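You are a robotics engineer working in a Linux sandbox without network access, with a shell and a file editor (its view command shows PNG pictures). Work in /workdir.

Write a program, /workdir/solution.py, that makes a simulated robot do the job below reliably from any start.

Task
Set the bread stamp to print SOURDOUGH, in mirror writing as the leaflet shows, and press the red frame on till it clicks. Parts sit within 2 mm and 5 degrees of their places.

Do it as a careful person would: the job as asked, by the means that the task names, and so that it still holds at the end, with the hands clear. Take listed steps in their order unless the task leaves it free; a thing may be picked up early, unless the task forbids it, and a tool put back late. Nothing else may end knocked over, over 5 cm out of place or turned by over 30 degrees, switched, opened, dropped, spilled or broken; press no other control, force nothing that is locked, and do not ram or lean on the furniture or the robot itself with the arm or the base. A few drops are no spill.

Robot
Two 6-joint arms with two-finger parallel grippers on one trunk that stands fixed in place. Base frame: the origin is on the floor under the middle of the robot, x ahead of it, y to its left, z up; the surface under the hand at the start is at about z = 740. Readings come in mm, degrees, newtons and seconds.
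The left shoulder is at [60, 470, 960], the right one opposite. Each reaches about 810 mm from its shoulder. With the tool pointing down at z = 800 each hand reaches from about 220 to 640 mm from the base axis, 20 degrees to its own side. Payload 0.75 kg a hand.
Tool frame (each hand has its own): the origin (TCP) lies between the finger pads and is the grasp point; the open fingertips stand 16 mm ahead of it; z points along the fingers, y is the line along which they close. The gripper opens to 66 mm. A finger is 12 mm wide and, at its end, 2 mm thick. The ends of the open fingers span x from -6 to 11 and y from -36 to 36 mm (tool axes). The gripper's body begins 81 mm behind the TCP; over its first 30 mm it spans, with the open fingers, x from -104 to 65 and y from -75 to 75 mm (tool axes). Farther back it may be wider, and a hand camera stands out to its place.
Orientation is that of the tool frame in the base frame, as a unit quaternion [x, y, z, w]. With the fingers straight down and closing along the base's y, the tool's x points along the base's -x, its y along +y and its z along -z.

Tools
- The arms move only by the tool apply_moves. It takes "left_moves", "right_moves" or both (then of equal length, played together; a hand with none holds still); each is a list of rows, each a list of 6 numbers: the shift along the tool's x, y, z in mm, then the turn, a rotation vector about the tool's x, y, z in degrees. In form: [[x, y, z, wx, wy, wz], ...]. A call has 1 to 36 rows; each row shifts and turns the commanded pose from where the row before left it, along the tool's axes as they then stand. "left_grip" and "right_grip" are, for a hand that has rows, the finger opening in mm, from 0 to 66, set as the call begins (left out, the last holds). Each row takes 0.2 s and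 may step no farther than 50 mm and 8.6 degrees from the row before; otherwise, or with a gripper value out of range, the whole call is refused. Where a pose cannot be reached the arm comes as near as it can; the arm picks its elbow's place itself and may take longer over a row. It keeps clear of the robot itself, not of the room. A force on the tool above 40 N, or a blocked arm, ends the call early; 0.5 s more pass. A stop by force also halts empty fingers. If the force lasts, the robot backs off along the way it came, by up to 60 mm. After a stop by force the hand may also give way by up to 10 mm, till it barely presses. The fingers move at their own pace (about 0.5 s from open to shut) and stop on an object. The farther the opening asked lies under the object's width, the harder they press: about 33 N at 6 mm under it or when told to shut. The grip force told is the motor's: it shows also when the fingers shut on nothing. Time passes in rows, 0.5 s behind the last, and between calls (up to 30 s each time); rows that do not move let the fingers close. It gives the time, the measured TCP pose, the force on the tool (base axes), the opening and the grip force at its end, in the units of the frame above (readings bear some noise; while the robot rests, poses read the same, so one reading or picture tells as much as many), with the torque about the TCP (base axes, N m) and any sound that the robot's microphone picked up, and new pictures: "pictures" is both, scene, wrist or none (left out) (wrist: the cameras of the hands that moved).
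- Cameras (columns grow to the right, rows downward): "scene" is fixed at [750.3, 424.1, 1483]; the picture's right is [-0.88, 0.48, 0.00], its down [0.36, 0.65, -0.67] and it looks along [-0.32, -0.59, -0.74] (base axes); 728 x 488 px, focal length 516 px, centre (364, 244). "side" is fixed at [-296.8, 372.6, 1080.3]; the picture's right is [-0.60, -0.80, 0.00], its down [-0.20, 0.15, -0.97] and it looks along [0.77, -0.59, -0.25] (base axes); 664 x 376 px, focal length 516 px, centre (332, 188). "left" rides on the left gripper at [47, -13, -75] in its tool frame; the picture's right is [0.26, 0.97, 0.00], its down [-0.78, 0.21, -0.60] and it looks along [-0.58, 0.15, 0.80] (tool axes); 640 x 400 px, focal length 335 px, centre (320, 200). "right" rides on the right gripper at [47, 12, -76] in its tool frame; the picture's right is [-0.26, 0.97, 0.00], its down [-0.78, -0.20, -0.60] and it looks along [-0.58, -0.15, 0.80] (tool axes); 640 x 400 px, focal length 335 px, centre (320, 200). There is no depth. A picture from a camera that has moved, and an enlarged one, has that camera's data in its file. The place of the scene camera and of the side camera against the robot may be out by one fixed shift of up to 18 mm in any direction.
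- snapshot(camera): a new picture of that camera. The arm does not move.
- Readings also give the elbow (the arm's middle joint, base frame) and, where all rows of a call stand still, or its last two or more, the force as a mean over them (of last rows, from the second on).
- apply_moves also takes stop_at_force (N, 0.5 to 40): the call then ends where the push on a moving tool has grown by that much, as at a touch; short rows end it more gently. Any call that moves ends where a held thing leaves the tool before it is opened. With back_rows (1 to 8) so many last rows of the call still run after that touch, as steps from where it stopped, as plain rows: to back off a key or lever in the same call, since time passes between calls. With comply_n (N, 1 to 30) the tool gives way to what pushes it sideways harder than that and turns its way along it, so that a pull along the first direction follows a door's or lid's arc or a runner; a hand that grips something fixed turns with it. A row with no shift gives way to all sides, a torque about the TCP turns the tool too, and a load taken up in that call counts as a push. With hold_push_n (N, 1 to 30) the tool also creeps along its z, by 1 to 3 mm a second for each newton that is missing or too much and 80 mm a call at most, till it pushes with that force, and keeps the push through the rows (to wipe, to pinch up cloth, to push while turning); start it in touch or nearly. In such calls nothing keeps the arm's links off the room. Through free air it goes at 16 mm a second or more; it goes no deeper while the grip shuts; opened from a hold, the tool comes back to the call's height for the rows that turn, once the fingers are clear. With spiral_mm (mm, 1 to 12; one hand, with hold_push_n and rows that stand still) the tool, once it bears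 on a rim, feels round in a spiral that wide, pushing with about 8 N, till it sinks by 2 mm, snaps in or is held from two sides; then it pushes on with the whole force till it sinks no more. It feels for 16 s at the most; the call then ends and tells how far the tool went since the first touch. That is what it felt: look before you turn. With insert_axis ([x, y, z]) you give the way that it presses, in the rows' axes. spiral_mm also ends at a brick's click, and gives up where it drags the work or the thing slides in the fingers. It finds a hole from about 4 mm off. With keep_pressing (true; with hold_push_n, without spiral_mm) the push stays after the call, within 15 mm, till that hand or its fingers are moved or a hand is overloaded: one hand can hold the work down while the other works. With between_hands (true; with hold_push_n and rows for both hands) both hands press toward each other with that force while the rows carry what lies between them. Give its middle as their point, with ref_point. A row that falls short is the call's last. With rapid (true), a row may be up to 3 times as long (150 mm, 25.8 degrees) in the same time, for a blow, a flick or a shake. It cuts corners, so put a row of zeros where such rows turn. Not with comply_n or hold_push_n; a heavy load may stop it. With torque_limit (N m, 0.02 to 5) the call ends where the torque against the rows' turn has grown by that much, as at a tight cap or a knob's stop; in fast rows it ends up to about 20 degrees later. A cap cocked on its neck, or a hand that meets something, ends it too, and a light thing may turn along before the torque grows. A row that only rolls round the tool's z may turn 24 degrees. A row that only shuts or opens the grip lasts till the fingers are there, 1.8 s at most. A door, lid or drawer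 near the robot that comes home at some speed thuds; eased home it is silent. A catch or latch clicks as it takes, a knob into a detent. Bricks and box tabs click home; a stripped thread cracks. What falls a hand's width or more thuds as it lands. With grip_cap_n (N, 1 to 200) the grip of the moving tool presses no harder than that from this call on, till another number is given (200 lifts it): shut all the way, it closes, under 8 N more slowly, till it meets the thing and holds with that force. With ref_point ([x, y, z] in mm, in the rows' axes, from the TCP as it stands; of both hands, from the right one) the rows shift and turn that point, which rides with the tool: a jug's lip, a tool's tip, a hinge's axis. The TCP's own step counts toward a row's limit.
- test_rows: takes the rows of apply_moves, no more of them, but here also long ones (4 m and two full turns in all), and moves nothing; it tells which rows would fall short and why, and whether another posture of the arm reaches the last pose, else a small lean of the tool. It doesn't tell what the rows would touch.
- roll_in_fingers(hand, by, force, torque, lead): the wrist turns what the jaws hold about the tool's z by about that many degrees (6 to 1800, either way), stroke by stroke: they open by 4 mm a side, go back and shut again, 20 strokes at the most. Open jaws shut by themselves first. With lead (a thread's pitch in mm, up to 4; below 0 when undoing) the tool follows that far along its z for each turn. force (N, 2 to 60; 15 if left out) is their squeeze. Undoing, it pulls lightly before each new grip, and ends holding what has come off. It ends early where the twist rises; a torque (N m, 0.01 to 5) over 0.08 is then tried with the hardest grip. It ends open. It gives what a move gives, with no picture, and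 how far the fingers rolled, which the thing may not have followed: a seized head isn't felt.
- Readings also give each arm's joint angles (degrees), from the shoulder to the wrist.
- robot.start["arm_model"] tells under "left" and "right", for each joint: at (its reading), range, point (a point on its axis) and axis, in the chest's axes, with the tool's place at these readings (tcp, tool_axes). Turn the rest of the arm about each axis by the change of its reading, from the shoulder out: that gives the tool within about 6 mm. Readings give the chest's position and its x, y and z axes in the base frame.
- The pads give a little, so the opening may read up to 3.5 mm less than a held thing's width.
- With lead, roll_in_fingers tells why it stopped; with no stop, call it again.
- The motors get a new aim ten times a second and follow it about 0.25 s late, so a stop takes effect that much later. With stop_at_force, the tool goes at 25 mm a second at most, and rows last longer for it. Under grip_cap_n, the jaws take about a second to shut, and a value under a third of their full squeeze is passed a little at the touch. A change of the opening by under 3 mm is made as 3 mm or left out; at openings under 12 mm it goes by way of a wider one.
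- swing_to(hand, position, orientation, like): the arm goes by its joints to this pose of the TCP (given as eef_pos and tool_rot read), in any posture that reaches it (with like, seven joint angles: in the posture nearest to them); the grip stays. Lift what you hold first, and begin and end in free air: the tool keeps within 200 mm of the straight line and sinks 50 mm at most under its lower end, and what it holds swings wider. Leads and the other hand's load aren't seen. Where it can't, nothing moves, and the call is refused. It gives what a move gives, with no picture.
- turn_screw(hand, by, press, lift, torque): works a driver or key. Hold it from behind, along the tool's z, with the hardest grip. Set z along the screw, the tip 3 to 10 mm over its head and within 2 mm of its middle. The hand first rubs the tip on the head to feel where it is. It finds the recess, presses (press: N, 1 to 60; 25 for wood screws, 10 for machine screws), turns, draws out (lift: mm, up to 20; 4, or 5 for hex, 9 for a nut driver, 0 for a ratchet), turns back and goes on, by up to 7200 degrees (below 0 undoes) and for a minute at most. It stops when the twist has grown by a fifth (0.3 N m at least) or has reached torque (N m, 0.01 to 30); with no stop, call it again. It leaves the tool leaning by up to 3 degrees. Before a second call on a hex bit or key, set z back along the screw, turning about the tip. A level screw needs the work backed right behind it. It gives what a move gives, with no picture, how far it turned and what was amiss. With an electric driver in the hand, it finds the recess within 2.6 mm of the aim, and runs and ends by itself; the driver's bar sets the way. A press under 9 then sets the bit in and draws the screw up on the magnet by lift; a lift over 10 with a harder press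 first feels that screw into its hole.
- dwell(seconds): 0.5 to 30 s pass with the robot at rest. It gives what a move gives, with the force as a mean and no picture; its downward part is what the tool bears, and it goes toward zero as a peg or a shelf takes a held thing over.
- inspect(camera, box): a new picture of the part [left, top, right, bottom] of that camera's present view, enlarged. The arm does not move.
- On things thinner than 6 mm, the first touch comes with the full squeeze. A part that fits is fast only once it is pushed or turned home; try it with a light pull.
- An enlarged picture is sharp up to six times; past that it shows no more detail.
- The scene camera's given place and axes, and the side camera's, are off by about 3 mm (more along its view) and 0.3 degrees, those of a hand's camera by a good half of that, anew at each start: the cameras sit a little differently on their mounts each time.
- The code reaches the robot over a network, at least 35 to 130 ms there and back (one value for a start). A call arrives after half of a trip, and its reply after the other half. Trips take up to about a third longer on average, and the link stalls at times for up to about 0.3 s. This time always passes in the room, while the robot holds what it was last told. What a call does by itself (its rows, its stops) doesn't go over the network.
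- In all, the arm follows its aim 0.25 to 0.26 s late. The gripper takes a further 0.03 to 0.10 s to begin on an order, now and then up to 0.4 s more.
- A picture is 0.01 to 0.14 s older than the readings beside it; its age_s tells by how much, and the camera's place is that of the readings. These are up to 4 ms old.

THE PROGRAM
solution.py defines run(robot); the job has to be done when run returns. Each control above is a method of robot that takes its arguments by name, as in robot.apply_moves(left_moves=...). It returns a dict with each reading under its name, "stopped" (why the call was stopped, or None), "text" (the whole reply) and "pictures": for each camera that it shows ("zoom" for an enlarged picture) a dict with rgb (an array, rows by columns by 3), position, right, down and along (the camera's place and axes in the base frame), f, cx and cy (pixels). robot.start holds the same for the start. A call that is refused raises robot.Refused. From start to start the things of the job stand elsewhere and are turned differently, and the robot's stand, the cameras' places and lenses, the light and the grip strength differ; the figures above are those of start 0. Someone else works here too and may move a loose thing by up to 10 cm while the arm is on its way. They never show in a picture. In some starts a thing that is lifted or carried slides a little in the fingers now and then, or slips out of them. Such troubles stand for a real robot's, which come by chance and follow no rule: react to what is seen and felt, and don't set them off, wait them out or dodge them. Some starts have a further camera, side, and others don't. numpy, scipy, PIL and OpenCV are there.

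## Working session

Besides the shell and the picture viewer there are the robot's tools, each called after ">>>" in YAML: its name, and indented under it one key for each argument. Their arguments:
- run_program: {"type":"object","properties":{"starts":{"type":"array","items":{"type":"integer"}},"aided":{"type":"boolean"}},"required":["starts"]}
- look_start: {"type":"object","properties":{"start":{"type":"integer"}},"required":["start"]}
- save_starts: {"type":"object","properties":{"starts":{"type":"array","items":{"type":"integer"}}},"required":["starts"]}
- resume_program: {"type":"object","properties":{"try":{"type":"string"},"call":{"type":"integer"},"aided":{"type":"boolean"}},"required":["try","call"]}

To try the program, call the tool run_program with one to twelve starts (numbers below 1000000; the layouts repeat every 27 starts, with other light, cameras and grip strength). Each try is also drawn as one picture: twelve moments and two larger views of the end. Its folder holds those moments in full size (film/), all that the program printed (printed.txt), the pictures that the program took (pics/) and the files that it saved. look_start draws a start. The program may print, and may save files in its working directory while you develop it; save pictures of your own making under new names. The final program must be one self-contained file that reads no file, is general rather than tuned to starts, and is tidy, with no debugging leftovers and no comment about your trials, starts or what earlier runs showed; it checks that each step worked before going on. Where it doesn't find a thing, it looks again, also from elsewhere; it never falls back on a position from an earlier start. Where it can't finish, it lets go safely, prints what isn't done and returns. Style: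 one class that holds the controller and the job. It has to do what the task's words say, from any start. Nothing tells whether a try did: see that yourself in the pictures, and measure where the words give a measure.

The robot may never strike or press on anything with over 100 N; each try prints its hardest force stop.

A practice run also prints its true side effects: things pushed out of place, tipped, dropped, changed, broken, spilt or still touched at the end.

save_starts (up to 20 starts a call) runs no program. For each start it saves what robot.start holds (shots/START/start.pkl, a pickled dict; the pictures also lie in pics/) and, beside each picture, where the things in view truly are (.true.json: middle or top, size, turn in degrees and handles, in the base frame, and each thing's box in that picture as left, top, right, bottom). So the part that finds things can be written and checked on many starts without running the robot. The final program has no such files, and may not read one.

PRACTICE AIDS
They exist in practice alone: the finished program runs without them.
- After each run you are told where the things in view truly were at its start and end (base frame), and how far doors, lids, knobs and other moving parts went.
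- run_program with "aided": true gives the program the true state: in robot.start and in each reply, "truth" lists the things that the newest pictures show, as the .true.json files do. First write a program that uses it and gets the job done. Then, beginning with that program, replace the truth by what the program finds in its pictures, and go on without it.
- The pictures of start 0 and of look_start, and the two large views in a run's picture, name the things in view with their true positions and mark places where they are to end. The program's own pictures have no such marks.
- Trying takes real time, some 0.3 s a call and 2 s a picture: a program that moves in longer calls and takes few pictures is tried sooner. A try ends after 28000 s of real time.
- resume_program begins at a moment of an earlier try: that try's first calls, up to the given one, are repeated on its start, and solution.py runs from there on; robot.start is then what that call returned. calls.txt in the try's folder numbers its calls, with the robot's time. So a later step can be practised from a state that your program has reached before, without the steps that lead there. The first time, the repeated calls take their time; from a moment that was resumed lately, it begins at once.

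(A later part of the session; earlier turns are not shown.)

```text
truly, at the end (base frame, mm): bread stamp block middle [469.0, -143.0, 758.0], turned -95.0 degrees; letter s block middle [462.0, -226.0, 774.0], turned 85.0 degrees; letter o block middle [464.0, -205.0, 774.0], turned 85.0 degrees; letter u block middle [473.0, -101.0, 774.0], turned -95.0 degrees; letter r block middle [467.0, -163.0, 774.0], turned -95.0 degrees; letter d block middle [469.0, -143.0, 774.0], turned -95.0 degrees; letter o block middle [471.0, -122.0, 774.0], turned -95.0 degrees; letter u block middle [466.0, -184.0, 774.0], turned -95.0 degrees; letter g block middle [475.0, -80.0, 774.0], turned -95.0 degrees; letter h block middle [477.0, -59.0, 774.0], turned 85.0 degrees; stamp frame middle [469.0, -143.0, 774.0], turned 85.0 degrees; green mailer right outer wall middle [402.0, 367.0, 741.0], turned to -0.0 degrees (shut 90.0, open 0.0); green mailer middle [402.0, 490.0, 741.0], turned -90.0 degrees; green mailer right wall top middle [402.0, 335.0, 741.0], turned to 0.0 degrees (shut 90.0, open 0.0); green mailer right inner wall middle [402.0, 303.0, 741.0], turned to 0.0 degrees (shut 90.0, open 0.0); letter e block middle [482.0, -335.0, 753.0], turned -98.0 degrees
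truly, parts that move: green mailer right inner wall turns from 90 (shut) to 0 (open) degrees: 0 at the start, 0 to 0 on the way, 0 at the end; green mailer right outer wall turns from 90 (shut) to 0 (open) degrees: -0 at the start, -0 to -0 on the way, -0 at the end; green mailer right wall top turns from 90 (shut) to 0 (open) degrees: 0 at the start, 0 to 0 on the way, 0 at the end; green mailer right back ear turns from 90 (shut) to 0 (open) degrees: 0 at the start, 0 to 0 on the way, 0 at the end; green mailer right front ear turns from 90 (shut) to 0 (open) degrees: -0 at the start, -0 to -0 on the way, -0 at the end; green mailer front wall turns from 90 (shut) to 0 (open) degrees: 0 at the start, 0 to 0 on the way, 0 at the end
Done: the stamp prints SOURDOUGH, and the frame has clicked home.

start 136: the program ran to its end; ended at 615 s after 400 calls; force stops 1, the hardest at 40 N; side effects: none; picture: runs/045_start136/film.png
truly, at the start (base frame, mm): bread stamp block middle [464.0, -76.0, 758.0], turned -82.0 degrees; letter s block middle [411.0, 140.0, 753.0], turned 134.0 degrees; letter o block middle [328.0, 22.0, 753.0], turned 71.0 degrees; letter u block middle [349.0, -196.0, 753.0], turned 144.0 degrees; letter r block middle [287.0, -273.0, 753.0], turned 95.0 degrees; letter d block middle [284.0, 94.0, 753.0], turned -55.0 degrees; letter o block middle [370.0, -96.0, 753.0], turned 100.0 degrees; letter u block middle [299.0, -59.0, 753.0], turned 91.0 degrees; letter g block middle [281.0, -363.0, 753.0], turned 159.0 degrees; letter h block middle [358.0, 145.0, 753.0], turned -82.0 degrees; stamp frame middle [571.0, -141.0, 745.0], turned -95.0 degrees; letter e block middle [432.0, -285.0, 753.0], turned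 -98.0 degrees; letter y block middle [277.0, -105.0, 753.0], turned -85.0 degrees; thermometer middle [312.0, 255.0, 748.0], turned -82.0 degrees; green mailer right inner wall middle [352.0, 353.0, 741.0], turned to 0.0 degrees (shut 90.0, open 0.0); salt box middle [487.0, 330.0, 748.0], turned -98.0 degrees
truly, at the end (base frame, mm): bread stamp block middle [467.0, -72.0, 758.0], turned -83.0 degrees; letter s block middle [478.0, -155.0, 774.0], turned -83.0 degrees; letter o block middle [464.0, -51.0, 774.0], turned 97.0 degrees; letter u block middle [472.0, -113.0, 774.0], turned -83.0 degrees; letter r block middle [470.0, -92.0, 774.0], turned -83.0 degrees; letter d block middle [467.0, -72.0, 774.0], turned -83.0 degrees; letter o block middle [475.0, -134.0, 774.0], turned -83.0 degrees; letter u block middle [462.0, -30.0, 774.0], turned -83.0 degrees; letter g block middle [459.0, -9.0, 774.0], turned -83.0 degrees; letter h block middle [457.0, 11.0, 774.0], turned 97.0 degrees; stamp frame middle [467.0, -72.0, 774.0], turned -83.0 degrees; letter e block middle [432.0, -285.0, 753.0], turned -98.0 degrees; thermometer middle [312.0, 255.0, 748.0], turned -82.0 degrees; letter y block middle [277.0, -105.0, 753.0], turned -85.0 degrees
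truly, parts that move: green mailer right inner wall turns from 90 (shut) to 0 (open) degrees: 0 at the start, 0 to 0 on the way, 0 at the end; green mailer right outer wall turns from 90 (shut) to 0 (open) degrees: -0 at the start, -0 to -0 on the way, -0 at the end; green mailer right wall top turns from 90 (shut) to 0 (open) degrees: 0 at the start, 0 to 0 on the way, 0 at the end; green mailer right back ear turns from 90 (shut) to 0 (open) degrees: 0 at the start, 0 to 0 on the way, 0 at the end; green mailer right lid wing turns from 90 (shut) to 0 (open) degrees: 0 at the start, 0 to 0 on the way, 0 at the end; green mailer right front ear turns from 90 (shut) to 0 (open) degrees: -0 at the start, -0 to -0 on the way, -0 at the end
Done: the stamp prints SOURDOUGH, and the frame has clicked home.

start 144: the program ran to its end; ended at 591 s after 402 calls; force stops 0; side effects: none; picture: runs/045_start144/film.png
truly, at the start (base frame, mm): bread stamp block middle [467.0, -93.0, 758.0], turned -85.0 degrees; letter s block middle [399.0, -41.0, 753.0], turned 122.0 degrees; letter o block middle [366.0, 14.0, 753.0], turned -123.0 degrees; letter u block middle [325.0, -333.0, 753.0], turned 54.0 degrees; letter r block middle [386.0, -185.0, 753.0], turned 76.0 degrees; letter d block middle [378.0, -93.0, 753.0], turned -115.0 degrees; letter o block middle [497.0, 166.0, 753.0], turned 85.0 degrees; letter u block middle [572.0, 101.0, 753.0], turned -36.0 degrees; letter g block middle [374.0, -415.0, 753.0], turned 134.0 degrees; letter h block middle [294.0, -272.0, 753.0], turned -151.0 degrees; stamp frame middle [593.0, -232.0, 745.0], turned -90.0 degrees; letter y block middle [327.0, -105.0, 753.0], turned -85.0 degrees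; thermometer middle [362.0, 255.0, 748.0], turned -82.0 degrees; letter e block middle [482.0, -285.0, 753.0], turned -98.0 degrees; green mailer right inner wall middle [401.0, 354.0, 741.0], turned to 0.0 degrees (shut 90.0, open 0.0); salt box middle [537.0, 330.0, 748.0], turned -98.0 degrees
truly, at the end (base frame, mm): bread stamp block middle [468.0, -90.0, 758.0], turned -85.0 degrees; letter s block middle [476.0, -174.0, 774.0], turned -85.0 degrees; letter o block middle [474.0, -153.0, 774.0], turned -85.0 degrees; letter u block middle [472.0, -132.0, 774.0], turned -85.0 degrees; letter r block middle [470.0, -111.0, 774.0], turned -85.0 degrees; letter d block middle [469.0, -90.0, 774.0], turned -85.0 degrees; letter o block middle [467.0, -70.0, 774.0], turned -85.0 degrees; letter u block middle [465.0, -49.0, 774.0], turned -85.0 degrees; letter g block middle [463.0, -28.0, 774.0], turned -85.0 degrees; letter h block middle [461.0, -6.0, 774.0], turned 95.0 degrees; stamp frame middle [468.0, -90.0, 774.0], turned -85.0 degrees; green mailer right front ear middle [320.0, 427.0, 741.0], turned to -0.0 degrees (shut 90.0, open 0.0); green mailer right outer wall middle [401.0, 418.0, 741.0], turned to -0.0 degrees (shut 90.0, open 0.0); green mailer right wall top middle [401.0, 385.0, 741.0], turned to 0.0 degrees (shut 90.0, open 0.0); green mailer right inner wall middle [401.0, 354.0, 741.0], turned to 0.0 degrees (shut 90.0, open 0.0); green mailer front wall middle [319.0, 540.0, 741.0], turned to 0.0 degrees (shut 90.0, open 0.0)
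truly, parts that move: green mailer right inner wall turns from 90 (shut) to 0 (open) degrees: 0 at the start, 0 to 0 on the way, 0 at the end; green mailer right front ear turns from 90 (shut) to 0 (open) degrees: -0 at the start, -0 to -0 on the way, -0 at the end; green mailer right outer wall turns from 90 (shut) to 0 (open) degrees: -0 at the start, -0 to -0 on the way, -0 at the end; green mailer right wall top turns from 90 (shut) to 0 (open) degrees: 0 at the start, 0 to 0 on the way, 0 at the end; green mailer front wall turns from 90 (shut) to 0 (open) degrees: 0 at the start, 0 to 0 on the way, 0 at the end; green mailer right back ear turns from 90 (shut) to 0 (open) degrees: 0 at the start, 0 to 0 on the way, 0 at the end
Setback: the fingers did not close well on the frame
Done: the stamp prints SOURDOUGH, and the frame has clicked home.

start 147: the program ran to its end; ended at 753 s after 476 calls; force stops 2, the hardest at 40 N; side effects: none; picture: runs/045_start147/film.png
truly, at the start (base frame, mm): bread stamp block middle [466.0, -85.0, 758.0], turned -84.0 degrees; letter s block middle [451.0, 145.0, 753.0], turned 44.0 degrees; letter o block middle [291.0, 99.0, 753.0], turned -76.0 degrees; letter u block middle [378.0, -84.0, 753.0], turned -121.0 degrees; letter r block middle [406.0, 74.0, 753.0], turned 134.0 degrees; letter d block middle [395.0, 151.0, 753.0], turned 22.0 degrees; letter o block middle [366.0, -38.0, 753.0], turned 128.0 degrees; letter u block middle [340.0, -196.0, 753.0], turned 9.0 degrees; letter g block middle [460.0, -415.0, 753.0], turned 44.0 degrees; letter h block middle [384.0, -167.0, 753.0], turned -15.0 degrees; stamp frame middle [602.0, -160.0, 745.0], turned -84.0 degrees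; letter e block middle [482.0, -285.0, 753.0], turned -98.0 degrees; letter y block middle [327.0, -105.0, 753.0], turned -85.0 degrees; thermometer middle [362.0, 255.0, 748.0], turned -82.0 degrees
truly, at the end (base frame, mm): bread stamp block middle [468.0, -79.0, 758.0], turned -81.0 degrees; letter s block middle [480.0, -162.0, 774.0], turned -81.0 degrees; letter o block middle [464.0, -59.0, 774.0], turned -81.0 degrees; letter u block middle [461.0, -38.0, 774.0], turned -81.0 degrees; letter r block middle [471.0, -100.0, 774.0], turned -81.0 degrees; letter d block middle [467.0, -79.0, 774.0], turned -81.0 degrees; letter o block middle [477.0, -142.0, 774.0], turned -81.0 degrees; letter u block middle [474.0, -121.0, 774.0], turned -81.0 degrees; letter g block middle [458.0, -17.0, 774.0], turned -81.0 degrees; letter h block middle [455.0, 4.0, 774.0], turned 99.0 degrees; stamp frame middle [468.0, -79.0, 774.0], turned -81.0 degrees; green mailer right outer wall middle [402.0, 417.0, 741.0], turned to -0.0 degrees (shut 90.0, open 0.0); green mailer right wall top middle [402.0, 385.0, 741.0], turned to 0.0 degrees (shut 90.0, open 0.0); green mailer right inner wall middle [402.0, 353.0, 741.0], turned to 0.0 degrees (shut 90.0, open 0.0); green mailer middle [402.0, 540.0, 741.0], turned -90.0 degrees; thermometer middle [362.0, 255.0, 748.0], turned -82.0 degrees
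truly, parts that move: green mailer right front ear turns from 90 (shut) to 0 (open) degrees: -0 at the start, -0 to -0 on the way, -0 at the end; green mailer right outer wall turns from 90 (shut) to 0 (open) degrees: -0 at the start, -0 to -0 on the way, -0 at the end; green mailer right wall top turns from 90 (shut) to 0 (open) degrees: 0 at the start, 0 to 0 on the way, 0 at the end; green mailer right inner wall turns from 90 (shut) to 0 (open) degrees: 0 at the start, 0 to 0 on the way, 0 at the end; green mailer front wall turns from 90 (shut) to 0 (open) degrees: 0 at the start, 0 to 0 on the way, 0 at the end
Setback: the O would not go into its place
Setback: the U is not where it was
Done: the stamp prints SOURDOUGH, and the frame has clicked home.

start 150: the program ran to its end; ended at 594 s after 396 calls; force stops 0; side effects: none; picture: runs/045_start150/film.png
truly, at the start (base frame, mm): bread stamp block middle [481.0, -130.0, 758.0], turned -85.0 degrees; letter s block middle [481.0, 27.0, 753.0], turned 129.0 degrees; letter o block middle [600.0, -291.0, 753.0], turned 152.0 degrees; letter u block middle [409.0, -301.0, 753.0], turned 175.0 degrees; letter r block middle [355.0, -190.0, 753.0], turned 94.0 degrees; letter d block middle [277.0, -195.0, 753.0], turned -74.0 degrees; letter o block middle [335.0, 106.0, 753.0], turned 66.0 degrees; letter u block middle [402.0, -217.0, 753.0], turned 159.0 degrees; letter g block middle [357.0, -225.0, 753.0], turned -88.0 degrees; letter h block middle [386.0, -53.0, 753.0], turned 96.0 degrees; stamp frame middle [578.0, -76.0, 745.0], turned -82.0 degrees; letter y block middle [327.0, -155.0, 753.0], turned -85.0 degrees; letter e block middle [482.0, -335.0, 753.0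], turned -98.0 degrees; thermometer middle [362.0, 205.0, 748.0], turned -82.0 degrees; green mailer right inner wall middle [402.0, 303.0, 741.0], turned to 0.0 degrees (shut 90.0, open 0.0); green mailer right wall top middle [402.0, 335.0, 741.0], turned to 0.0 degrees (shut 90.0, open 0.0)
truly, at the end (base frame, mm): bread stamp block middle [484.0, -129.0, 758.0], turned -86.0 degrees; letter s block middle [489.0, -213.0, 774.0], turned -86.0 degrees; letter o block middle [488.0, -192.0, 774.0], turned -86.0 degrees; letter u block middle [487.0, -171.0, 774.0], turned -86.0 degrees; letter r block middle [485.0, -150.0, 774.0], turned -86.0 degrees; letter d block middle [483.0, -129.0, 774.0], turned -86.0 degrees; letter o block middle [482.0, -108.0, 774.0], turned 94.0 degrees; letter u block middle [480.0, -87.0, 774.0], turned -86.0 degrees; letter g block middle [479.0, -66.0, 774.0], turned -86.0 degrees; letter h block middle [478.0, -45.0, 774.0], turned 94.0 degrees; stamp frame middle [484.0, -129.0, 774.0], turned -86.0 degrees; green mailer right front ear middle [320.0, 376.0, 741.0], turned to -0.0 degrees (shut 90.0, open 0.0); green mailer right outer wall middle [402.0, 367.0, 741.0], turned to -0.0 degrees (shut 90.0, open 0.0); green mailer middle [402.0, 490.0, 741.0], turned -90.0 degrees; green mailer right wall top middle [402.0, 335.0, 741.0], turned to 0.0 degrees (shut 90.0, open 0.0); green mailer right inner wall middle [402.0, 303.0, 741.0], turned to 0.0 degrees (shut 90.0, open 0.0)
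truly, parts that move: green mailer right inner wall turns from 90 (shut) to 0 (open) degrees: 0 at the start, 0 to 0 on the way, 0 at the end; green mailer right wall top turns from 90 (shut) to 0 (open) degrees: 0 at the start, 0 to 0 on the way, 0 at the end; green mailer right front ear turns from 90 (shut) to 0 (open) degrees: -0 at the start, -0 to -0 on the way, -0 at the end; green mailer front wall turns from 90 (shut) to 0 (open) degrees: 0 at the start, 0 to 0 on the way, 0 at the end; green mailer right outer wall turns from 90 (shut) to 0 (open) degrees: -0 at the start, -0 to -0 on the way, -0 at the end
Done: the stamp prints SOURDOUGH, and the frame has clicked home.

start 153: the program ran to its end; ended at 682 s after 452 calls; force stops 0; side effects: none; picture: runs/045_start153/film.png
truly, at the start (base frame, mm): bread stamp block middle [478.0, -120.0, 758.0], turned -91.0 degrees; letter s block middle [282.0, -170.0, 753.0], turned 22.0 degrees; letter o block middle [500.0, 55.0, 753.0], turned 125.0 degrees; letter u block middle [437.0, -336.0, 753.0], turned 41.0 degrees; letter r block middle [406.0, 110.0, 753.0], turned 124.0 degrees; letter d block middle [393.0, -239.0, 753.0], turned 133.0 degrees; letter o block middle [400.0, -167.0, 753.0], turned 174.0 degrees; letter u block middle [533.0, 157.0, 753.0], turned -39.0 degrees; letter g block middle [388.0, 22.0, 753.0], turned -33.0 degrees; letter h block middle [437.0, 39.0, 753.0], turned -100.0 degrees; stamp frame middle [557.0, -216.0, 745.0], turned 91.0 degrees; thermometer middle [362.0, 255.0, 748.0], turned -82.0 degrees; letter y block middle [327.0, -105.0, 753.0], turned -85.0 degrees; letter e block middle [482.0, -285.0, 753.0], turned -98.0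 degrees; green mailer right inner wall middle [402.0, 353.0, 741.0], turned to 0.0 degrees (shut 90.0, open 0.0); green mailer right wall top middle [402.0, 385.0, 741.0], turned to 0.0 degrees (shut 90.0, open 0.0)
truly, at the end (base frame, mm): bread stamp block middle [480.0, -119.0, 758.0], turned -91.0 degrees; letter s block middle [478.0, -203.0, 774.0], turned -91.0 degrees; letter o block middle [480.0, -98.0, 774.0], turned -91.0 degrees; letter u block middle [479.0, -161.0, 774.0], turned -91.0 degrees; letter r block middle [479.0, -140.0, 774.0], turned -91.0 degrees; letter d block middle [479.0, -119.0, 774.0], turned -91.0 degrees; letter o block middle [478.0, -182.0, 774.0], turned -91.0 degrees; letter u block middle [480.0, -77.0, 774.0], turned -91.0 degrees; letter g block middle [481.0, -56.0, 774.0], turned -91.0 degrees; letter h block middle [481.0, -35.0, 774.0], turned -92.0 degrees; stamp frame middle [480.0, -119.0, 774.0], turned 89.0 degrees; green mailer right front ear middle [320.0, 426.0, 741.0], turned to -0.0 degrees (shut 90.0, open 0.0); green mailer right outer wall middle [402.0, 417.0, 741.0], turned to -0.0 degrees (shut 90.0, open 0.0); green mailer right wall top middle [402.0, 385.0, 741.0], turned to 0.0 degrees (shut 90.0, open 0.0); green mailer right inner wall middle [402.0, 353.0, 741.0], turned to 0.0 degrees (shut 90.0, open 0.0); green mailer front wall middle [319.0, 540.0, 741.0], turned to 0.0 degrees (shut 90.0, open 0.0)
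truly, parts that move: green mailer right inner wall turns from 90 (shut) to 0 (open) degrees: 0 at the start, 0 to 0 on the way, 0 at the end; green mailer right wall top turns from 90 (shut) to 0 (open) degrees: 0 at the start, 0 to 0 on the way, 0 at the end; green mailer right front ear turns from 90 (shut) to 0 (open) degrees: -0 at the start, -0 to -0 on the way, -0 at the end; green mailer right outer wall turns from 90 (shut) to 0 (open) degrees: -0 at the start, -0 to -0 on the way, -0 at the end; green mailer front wall turns from 90 (shut) to 0 (open) degrees: 0 at the start, 0 to 0 on the way, 0 at the end
Setback: the O is not where it was
Done: the stamp prints SOURDOUGH, and the frame has clicked home.

start 157: the program ran to its end; ended at 647 s after 437 calls; force stops 0; side effects: none; picture: runs/045_start157/film.png
truly, at the start (base frame, mm): bread stamp block middle [495.0, -120.0, 758.0], turned -70.0 degrees; letter s block middle [573.0, 75.0, 753.0], turned -161.0 degrees; letter o block middle [400.0, -359.0, 753.0], turned 36.0 degrees; letter u block middle [377.0, -286.0, 753.0], turned 180.0 degrees; letter r block middle [380.0, -193.0, 753.0], turned 69.0 degrees; letter d block middle [608.0, 0.0, 753.0], turned 25.0 degrees; letter o block middle [420.0, 169.0, 753.0], turned -84.0 degrees; letter u block middle [330.0, -159.0, 753.0], turned 178.0 degrees; letter g block middle [308.0, -250.0, 753.0], turned 25.0 degrees; letter h block middle [356.0, -59.0, 753.0], turned -35.0 degrees; stamp frame middle [607.0, -268.0, 745.0], turned 88.0 degrees; letter y block middle [327.0, -105.0, 753.0], turned -85.0 degrees; letter e block middle [482.0, -285.0, 753.0], turned -98.0 degrees; thermometer middle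 [362.0, 255.0, 748.0], turned -82.0 degrees; green mailer right inner wall middle [402.0, 353.0, 741.0], turned to 0.0 degrees (shut 90.0, open 0.0); salt box middle [537.0, 330.0, 748.0], turned -98.0 degrees
truly, at the end (base frame, mm): bread stamp block middle [498.0, -119.0, 758.0], turned -71.0 degrees; letter s block middle [526.0, -199.0, 774.0], turned 109.0 degrees; letter o block middle [519.0, -179.0, 774.0], turned 109.0 degrees; letter u block middle [512.0, -159.0, 774.0], turned -71.0 degrees; letter r block middle [505.0, -139.0, 774.0], turned -71.0 degrees; letter d block middle [498.0, -119.0, 774.0], turned -71.0 degrees; letter o block middle [492.0, -100.0, 774.0], turned -71.0 degrees; letter u block middle [485.0, -80.0, 774.0], turned -71.0 degrees; letter g block middle [478.0, -60.0, 774.0], turned -71.0 degrees; letter h block middle [471.0, -40.0, 774.0], turned -71.0 degrees; stamp frame middle [498.0, -119.0, 774.0], turned 109.0 degrees; green mailer right front ear middle [320.0, 426.0, 741.0], turned to -0.0 degrees (shut 90.0, open 0.0); green mailer right outer wall middle [402.0, 417.0, 741.0], turned to -0.0 degrees (shut 90.0, open 0.0); green mailer right wall top middle [402.0, 385.0, 741.0], turned to 0.0 degrees (shut 90.0, open 0.0); green mailer right inner wall middle [402.0, 353.0, 741.0], turned to 0.0 degrees (shut 90.0, open 0.0); green mailer front wall middle [319.0, 540.0, 741.0], turned to 0.0 degrees (shut 90.0, open 0.0)
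truly, parts that move: green mailer right inner wall turns from 90 (shut) to 0 (open) degrees: 0 at the start, 0 to 0 on the way, 0 at the end; green mailer right front ear turns from 90 (shut) to 0 (open) degrees: -0 at the start, -0 to -0 on the way, -0 at the end; green mailer right outer wall turns from 90 (shut) to 0 (open) degrees: -0 at the start, -0 to -0 on the way, -0 at the end; green mailer right wall top turns from 90 (shut) to 0 (open) degrees: 0 at the start, 0 to 0 on the way, 0 at the end; green mailer front wall turns from 90 (shut) to 0 (open) degrees: 0 at the start, 0 to 0 on the way, 0 at the end
Done: the stamp prints SOURDOUGH, and the frame has clicked home.

start 158: the program ran to its end; ended at 668 s after 420 calls; force stops 1, the hardest at 40 N; side effects: none; picture: runs/045_start158/film.png
truly, at the start (base frame, mm): bread stamp block middle [503.0, -160.0, 758.0], turned 74.0 degrees; letter s block middle [628.0, -54.0, 753.0], turned 106.0 degrees; letter o block middle [484.0, -334.0, 753.0], turned 63.0 degrees; letter u block middle [429.0, -388.0, 753.0], turned -31.0 degrees; letter r block middle [592.0, 66.0, 753.0], turned 156.0 degrees; letter d block middle [363.0, -299.0, 753.0], turned 165.0 degrees; letter o block middle [454.0, -9.0, 753.0], turned -137.0 degrees; letter u block middle [387.0, -208.0, 753.0], turned -17.0 degrees; letter g block middle [371.0, -75.0, 753.0], turned 67.0 degrees; letter h block middle [520.0, 64.0, 753.0], turned 153.0 degrees; stamp frame middle [609.0, -262.0, 745.0], turned -92.0 degrees; letter e block middle [532.0, -335.0, 753.0], turned -98.0 degrees; thermometer middle [412.0, 205.0, 748.0], turned -82.0 degrees; letter y block middle [377.0, -155.0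, 753.0], turned -85.0 degrees; green mailer right inner wall middle [452.0, 303.0, 741.0], turned to 0.0 degrees (shut 90.0, open 0.0); green mailer right wall top middle [452.0, 335.0, 741.0], turned to 0.0 degrees (shut 90.0, open 0.0)
truly, at the end (base frame, mm): bread stamp block middle [510.0, -152.0, 758.0], turned 73.0 degrees; letter s block middle [486.0, -233.0, 774.0], turned -107.0 degrees; letter o block middle [492.0, -213.0, 774.0], turned -107.0 degrees; letter u block middle [498.0, -193.0, 774.0], turned -107.0 degrees; letter r block middle [504.0, -173.0, 774.0], turned -107.0 degrees; letter d block middle [510.0, -153.0, 774.0], turned -107.0 degrees; letter o block middle [516.0, -132.0, 774.0], turned -107.0 degrees; letter u block middle [523.0, -112.0, 774.0], turned -107.0 degrees; letter g block middle [528.0, -92.0, 774.0], turned -107.0 degrees; letter h block middle [535.0, -72.0, 774.0], turned 73.0 degrees; stamp frame middle [510.0, -152.0, 774.0], turned -107.0 degrees; green mailer right front ear middle [370.0, 376.0, 741.0], turned to -0.0 degrees (shut 90.0, open 0.0); green mailer right outer wall middle [452.0, 367.0, 741.0], turned to -0.0 degrees (shut 90.0, open 0.0); green mailer middle [452.0, 490.0, 741.0], turned -90.0 degrees; green mailer right wall top middle [452.0, 335.0, 741.0], turned to 0.0 degrees (shut 90.0, open 0.0); green mailer right inner wall middle [452.0, 303.0, 741.0], turned to 0.0 degrees (shut 90.0, open 0.0)
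truly, parts that move: green mailer right inner wall turns from 90 (shut) to 0 (open) degrees: 0 at the start, 0 to 0 on the way, 0 at the end; green mailer right wall top turns from 90 (shut) to 0 (open) degrees: 0 at the start, 0 to 0 on the way, 0 at the end; green mailer right front ear turns from 90 (shut) to 0 (open) degrees: -0 at the start, -0 to -0 on the way, -0 at the end; green mailer front wall turns from 90 (shut) to 0 (open) degrees: 0 at the start, 0 to 0 on the way, 0 at the end; green mailer right outer wall turns from 90 (shut) to 0 (open) degrees: -0 at the start, -0 to -0 on the way, -0 at the end
Done: the stamp prints SOURDOUGH, and the frame has clicked home.

start 160: the program ran to its end; ended at 590 s after 390 calls; force stops 1, the hardest at 40 N; side effects: none; picture: runs/045_start160/film.png
truly, at the start (base frame, mm): bread stamp block middle [411.0, -114.0, 758.0], turned -96.0 degrees; letter s block middle [274.0, -216.0, 753.0], turned -142.0 degrees; letter o block middle [278.0, 89.0, 753.0], turned 144.0 degrees; letter u block middle [267.0, -330.0, 753.0], turned 87.0 degrees; letter r block middle [309.0, -263.0, 753.0], turned -78.0 degrees; letter d block middle [558.0, -290.0, 753.0], turned 24.0 degrees; letter o block middle [325.0, -124.0, 753.0], turned 136.0 degrees; letter u block middle [404.0, 72.0, 753.0], turned 99.0 degrees; letter g block middle [314.0, -14.0, 753.0], turned -88.0 degrees; letter h block middle [278.0, 27.0, 753.0], turned 23.0 degrees; stamp frame middle [533.0, -4.0, 745.0], turned -85.0 degrees; letter e block middle [432.0, -335.0, 753.0], turned -98.0 degrees; thermometer middle [312.0, 205.0, 748.0], turned -82.0 degrees; green mailer right inner wall middle [352.0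, 303.0, 741.0], turned to 0.0 degrees (shut 90.0, open 0.0); letter y block middle [277.0, -155.0, 753.0], turned -85.0 degrees; salt box middle [487.0, 280.0, 748.0], turned -98.0 degrees
truly, at the end (base frame, mm): bread stamp block middle [411.0, -111.0, 758.0], turned -96.0 degrees; letter s block middle [402.0, -195.0, 774.0], turned 84.0 degrees; letter o block middle [413.0, -91.0, 774.0], turned -96.0 degrees; letter u block middle [407.0, -153.0, 774.0], turned -96.0 degrees; letter r block middle [409.0, -132.0, 774.0], turned -96.0 degrees; letter d block middle [411.0, -111.0, 774.0], turned -96.0 degrees; letter o block middle [404.0, -174.0, 774.0], turned -96.0 degrees; letter u block middle [415.0, -70.0, 774.0], turned -96.0 degrees; letter g block middle [417.0, -48.0, 774.0], turned -96.0 degrees; letter h block middle [419.0, -28.0, 774.0], turned -96.0 degrees; stamp frame middle [411.0, -111.0, 774.0], turned -96.0 degrees; green mailer right outer wall middle [352.0, 367.0, 741.0], turned to -0.0 degrees (shut 90.0, open 0.0); green mailer right front ear middle [270.0, 376.0, 741.0], turned to -0.0 degrees (shut 90.0, open 0.0); green mailer right wall top middle [352.0, 335.0, 741.0], turned to 0.0 degrees (shut 90.0, open 0.0); green mailer right inner wall middle [352.0, 303.0, 741.0], turned to 0.0 degrees (shut 90.0, open 0.0); letter e block middle [432.0, -335.0, 753.0], turned -98.0 degrees
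truly, parts that move: green mailer right inner wall turns from 90 (shut) to 0 (open) degrees: 0 at the start, 0 to 0 on the way, 0 at the end; green mailer right outer wall turns from 90 (shut) to 0 (open) degrees: -0 at the start, -0 to -0 on the way, -0 at the end; green mailer right front ear turns from 90 (shut) to 0 (open) degrees: -0 at the start, -0 to -0 on the way, -0 at the end; green mailer front wall turns from 90 (shut) to 0 (open) degrees: 0 at the start, 0 to 0 on the way, 0 at the end; green mailer right wall top turns from 90 (shut) to 0 (open) degrees: 0 at the start, 0 to 0 on the way, 0 at the end; green mailer right back ear turns from 90 (shut) to 0 (open) degrees: 0 at the start, 0 to 0 on the way, 0 at the end
Done: the stamp prints SOURDOUGH, and the frame has clicked home.
```

```bash
cd /workdir && cmp solution.py dev/keep/final_045.py && echo same && python3 -m py_compile solution.py && wc -l solution.py && grep -nE "open\(|pickle|np\.load|imread|imwrite|truth|\.save\(" solution.py; grep -nE "^class |^def " solution.py; ls runs | tail -14; ls runs/045_start127
```

```text
same
1748 solution.py
20:def shift(x=0.0, y=0.0, z=0.0):
26:def turn(x=0.0, y=0.0, z=0.0):
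33:def inv(pose):
37:def carry(pose, points):
41:def twist(pose):
46:def untwist(six):
50:def heading(pose):
54:def lean(pose):
58:def facing(pose, other):
63:def wrap(angle, period=360.0):
67:def norm(vectors):
71:def box(x, y, z):
76:def planes(corners):
81:def hidden(points, eye, solid, margin=0.0):
137:def flat(pose, height=0.0):
149:def edge(start, end, across, kind, piece=4.0):
160:def rim(half_x, half_y, corner=0.0, trim=0.0):
176:def ring(centre, radius, kind, inward=False):
185:def glyph_mask(letter, scale, half=10.0):
206:def glyph_outline(letter, scale=40):
228:def on_glyph(letter, points, eye, heights, margin):
239:def letter_edges(letter, eye):
269:def pocket_x(index):
273:def block_parts():
288:def pocket_walls():
303:def facing_part(rows, eye):
309:def block_edges(eye):
322:def pocket_pose(index):
326:def stamp_edges(eye, letters):
343:def frame_parts():
356:def frame_edges(eye):
371:def project(view, points):
379:def in_picture(view, pixels, border=0.0):
384:def colours_at(image, pixels):
389:def edge_candidates(view, pose, rows, pivot, reach, blockers):
435:def fit_part(view, edges, pose, pivot, doubt, reaches, blockers=()):
470:def evidence(fit):
475:def letter_scores(samples):
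482:def locate_slab(view, edges, guess, pivot, blockers=()):
498:def fit_frame(view, guess, pivot, doubt, blockers=()):
505:def locate_fallen_frame(view, guess, pivot):
516:def shows_underside(view, pose):
527:def moved_view(pose, view):
533:def zoom_box(view, pixels):
557:def tool_pose(joints, shoulder):
563:def lag(angles, ways):
570:def joint_angles(poses, shoulder):
585:def nudged(angles, goal, shoulder):
599:def between(start, end, step=45.0, angle=8.0):
607:def finger_corners(corners, width):
611:def finger_shapes(width):
615:def solids(pose, shapes, margin):
625:def strain(poses, shoulder):
638:def table_grid(height, step=CELL):
644:def map_values(table_map, points):
649:def clear_mask(view, shapes, border=5):
657:def shows(view, points, steepest=62.0, border=2):
666:def sampled(view, points, blur=0.0):
672:def tints(view, height):
685:def bare_table(view):
691:def slab_guesses(view, name, height, filled=False):
716:def red_bars(view):
730:def glyph_patterns():
750:def glyph_matches(view, pose, span, letters=GLYPHS):
771:def dark_spots(view):
782:def shows_glyph(view, pose):
787:def fit_letter(view, letter, pose, doubt, reaches, blockers=()):
791:def read_letter(view, pose, span, letters=GLYPHS):
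816:def grasp_pose(lowest, spin, tilt, along=0.0):
822:def grasp_set(lowest, *families):
856:def stamp_shapes(count):
863:def kind_of(part):
867:def shell(corners, step):
879:def distance_to(points, parts):
890:def span_of(part, grasp):
897:def opening_for(part, grasp):
901:def keep_out_heights(views, parts):
917:def same_letter(one, other):
925:class StampSetter:
1747:def run(robot):
044_start121
044_start122
045_start124
045_start125
045_start127
045_start128
045_start136
045_start144
045_start147
045_start150
045_start153
045_start157
045_start158
045_start160
calls.txt
film
film.png
pics
printed.txt
solution.py
```

```bash
cd /workdir && for d in runs/045_*; do echo "== $d"; cat $d/printed.txt | tail -12; done
```

```text
== runs/045_start124
Done: the stamp prints SOURDOUGH, and the frame has clicked home.
== runs/045_start125
Done: the stamp prints SOURDOUGH, and the frame has clicked home.
== runs/045_start127
Setback: the R is not where it was
Setback: the right arm was stopped: stopped in row 6 (right hand): the held thing left the tool; the commanded pose is now the measured one
Setback: the frame is not in the fingers
Done: the stamp prints SOURDOUGH, and the frame has clicked home.
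== runs/045_start128
Done: the stamp prints SOURDOUGH, and the frame has clicked home.
== runs/045_start136
Done: the stamp prints SOURDOUGH, and the frame has clicked home.
== runs/045_start144
Setback: the fingers did not close well on the frame
Done: the stamp prints SOURDOUGH, and the frame has clicked home.
== runs/045_start147
Setback: the O would not go into its place
Setback: the U is not where it was
Done: the stamp prints SOURDOUGH, and the frame has clicked home.
== runs/045_start150
Done: the stamp prints SOURDOUGH, and the frame has clicked home.
== runs/045_start153
Setback: the O is not where it was
Done: the stamp prints SOURDOUGH, and the frame has clicked home.
== runs/045_start157
Done: the stamp prints SOURDOUGH, and the frame has clicked home.
== runs/045_start158
Done: the stamp prints SOURDOUGH, and the frame has clicked home.
== runs/045_start160
Done: the stamp prints SOURDOUGH, and the frame has clicked home.
```

View /workdir/runs/045_start127/film.png

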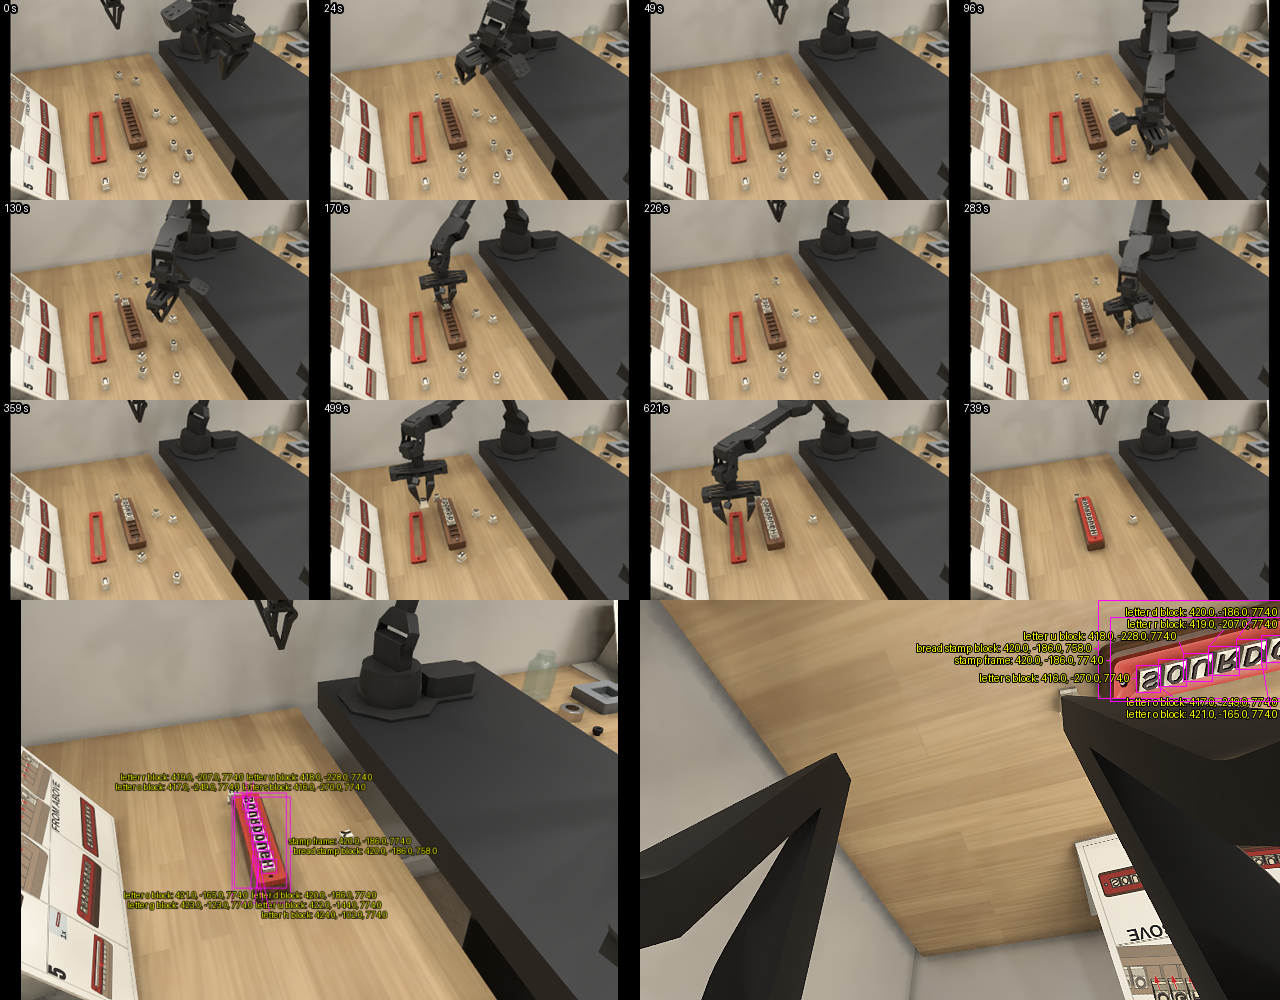

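```bash
cd /workdir && cmp solution.py runs/045_start127/solution.py && echo "same as tried"; for s in 136 147 158 160; do echo "== $s"; grep -niE "stop|force" runs/045_start$s/calls.txt | grep -viE "stop_at_force=None" | tail -6 | cut -c1-260; done; grep -nE "#" solution.py | head -40
```

```text
same as tried
== 136
== 147
== 158
== 160
18:# ---------------------------------------------------------------- poses (4 x 4, mm and degrees)
91:# ---------------------------------------------------------------- the parts (mm)
96:# A letter: origin under the middle of its foot, y toward the top of the glyph.
97:FOOT = (8.5, 13.0, 7.5)             # half length, half width, height
102:GLYPHS = {                          # middle lines of the mirrored strokes
117:SYMMETRIC = "SOH"                   # the same after half a turn
119:# The stamp block: origin in the middle of its top face, x toward the word's first letter.
123:MOUTH = (9.93, 14.43)               # half sizes of a pocket at the top of its chamfer
126:PIN = (104.5, 2.9, 6.2)             # place along x, radius, height
128:# The frame: origin in the middle of its underside.
141:# ---------------------------------------------------------------- edges that the parts show
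143:# An edge sample is a row: its middle (3), half its length (3), a way across it (3), and the change
144:# of colour expected along that way.
369:# ---------------------------------------------------------------- fitting a part to a picture
541:# ---------------------------------------------------------------- the arm and its gripper
545:# Joints: yaw, shoulder (from upright), elbow, forearm roll, wrist pitch, wrist spin.
548:JOINT_EASE = np.array([20.0, 12.0, 25.0, 50.0, 22.0, 15.0])      # a joint nearer to its end than this is strained
550:# Corners of a finger in the tool frame; y counts outward from its pad.
631:# ---------------------------------------------------------------- finding things in pictures
798:        # A round glyph seen at a slant tells little of its heading.
807:# ---------------------------------------------------------------- grasps and room for the hand
809:PAD = 11.0                          # the middle of the pads' hold, along the tool's z
811:RELAY_COST = 0.7                    # what it costs to set a part down on the way and take it anew
813:PLATFORM_X, PLATFORM_Z = 190.0, 836.0       # the robot's own deck
831:# For each kind of part: the grasps that it can be fitted with, and those that will do to move it.
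837:# The frame is turned over by an end, which the hand takes at a slant and swings across till it stands on its edge.
840:# The frame is pressed with the open fingertips on its two rails.
842:BOXES = {                           # the room that a part takes up
848:SHAPES = {                          # what a carried part hides
907:    covered = ~bare & (points[..., 0] > 262)        # nearer than that, the table may have ended
923:# ---------------------------------------------------------------- the controller and the job
935:        self.busy = set(HANDS)          # hands that are over the work
936:        # What the pictures have shown of each hand's true lean and height against its readings.
940:        self.letters = []               # the loose ones
941:        self.spares = []                # the letters that the word does not need, as they first stood
942:        self.unchecked = []             # those of them that a falling part may have hit
944:        self.seated = ""                # the letters in the block
945:        self.doubted = set()            # the pockets of those that have yet to be seen sitting well
946:        self.framed = False             # whether the frame lies round them
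947:        self.upside_down = False        # whether the frame has been seen to be
```

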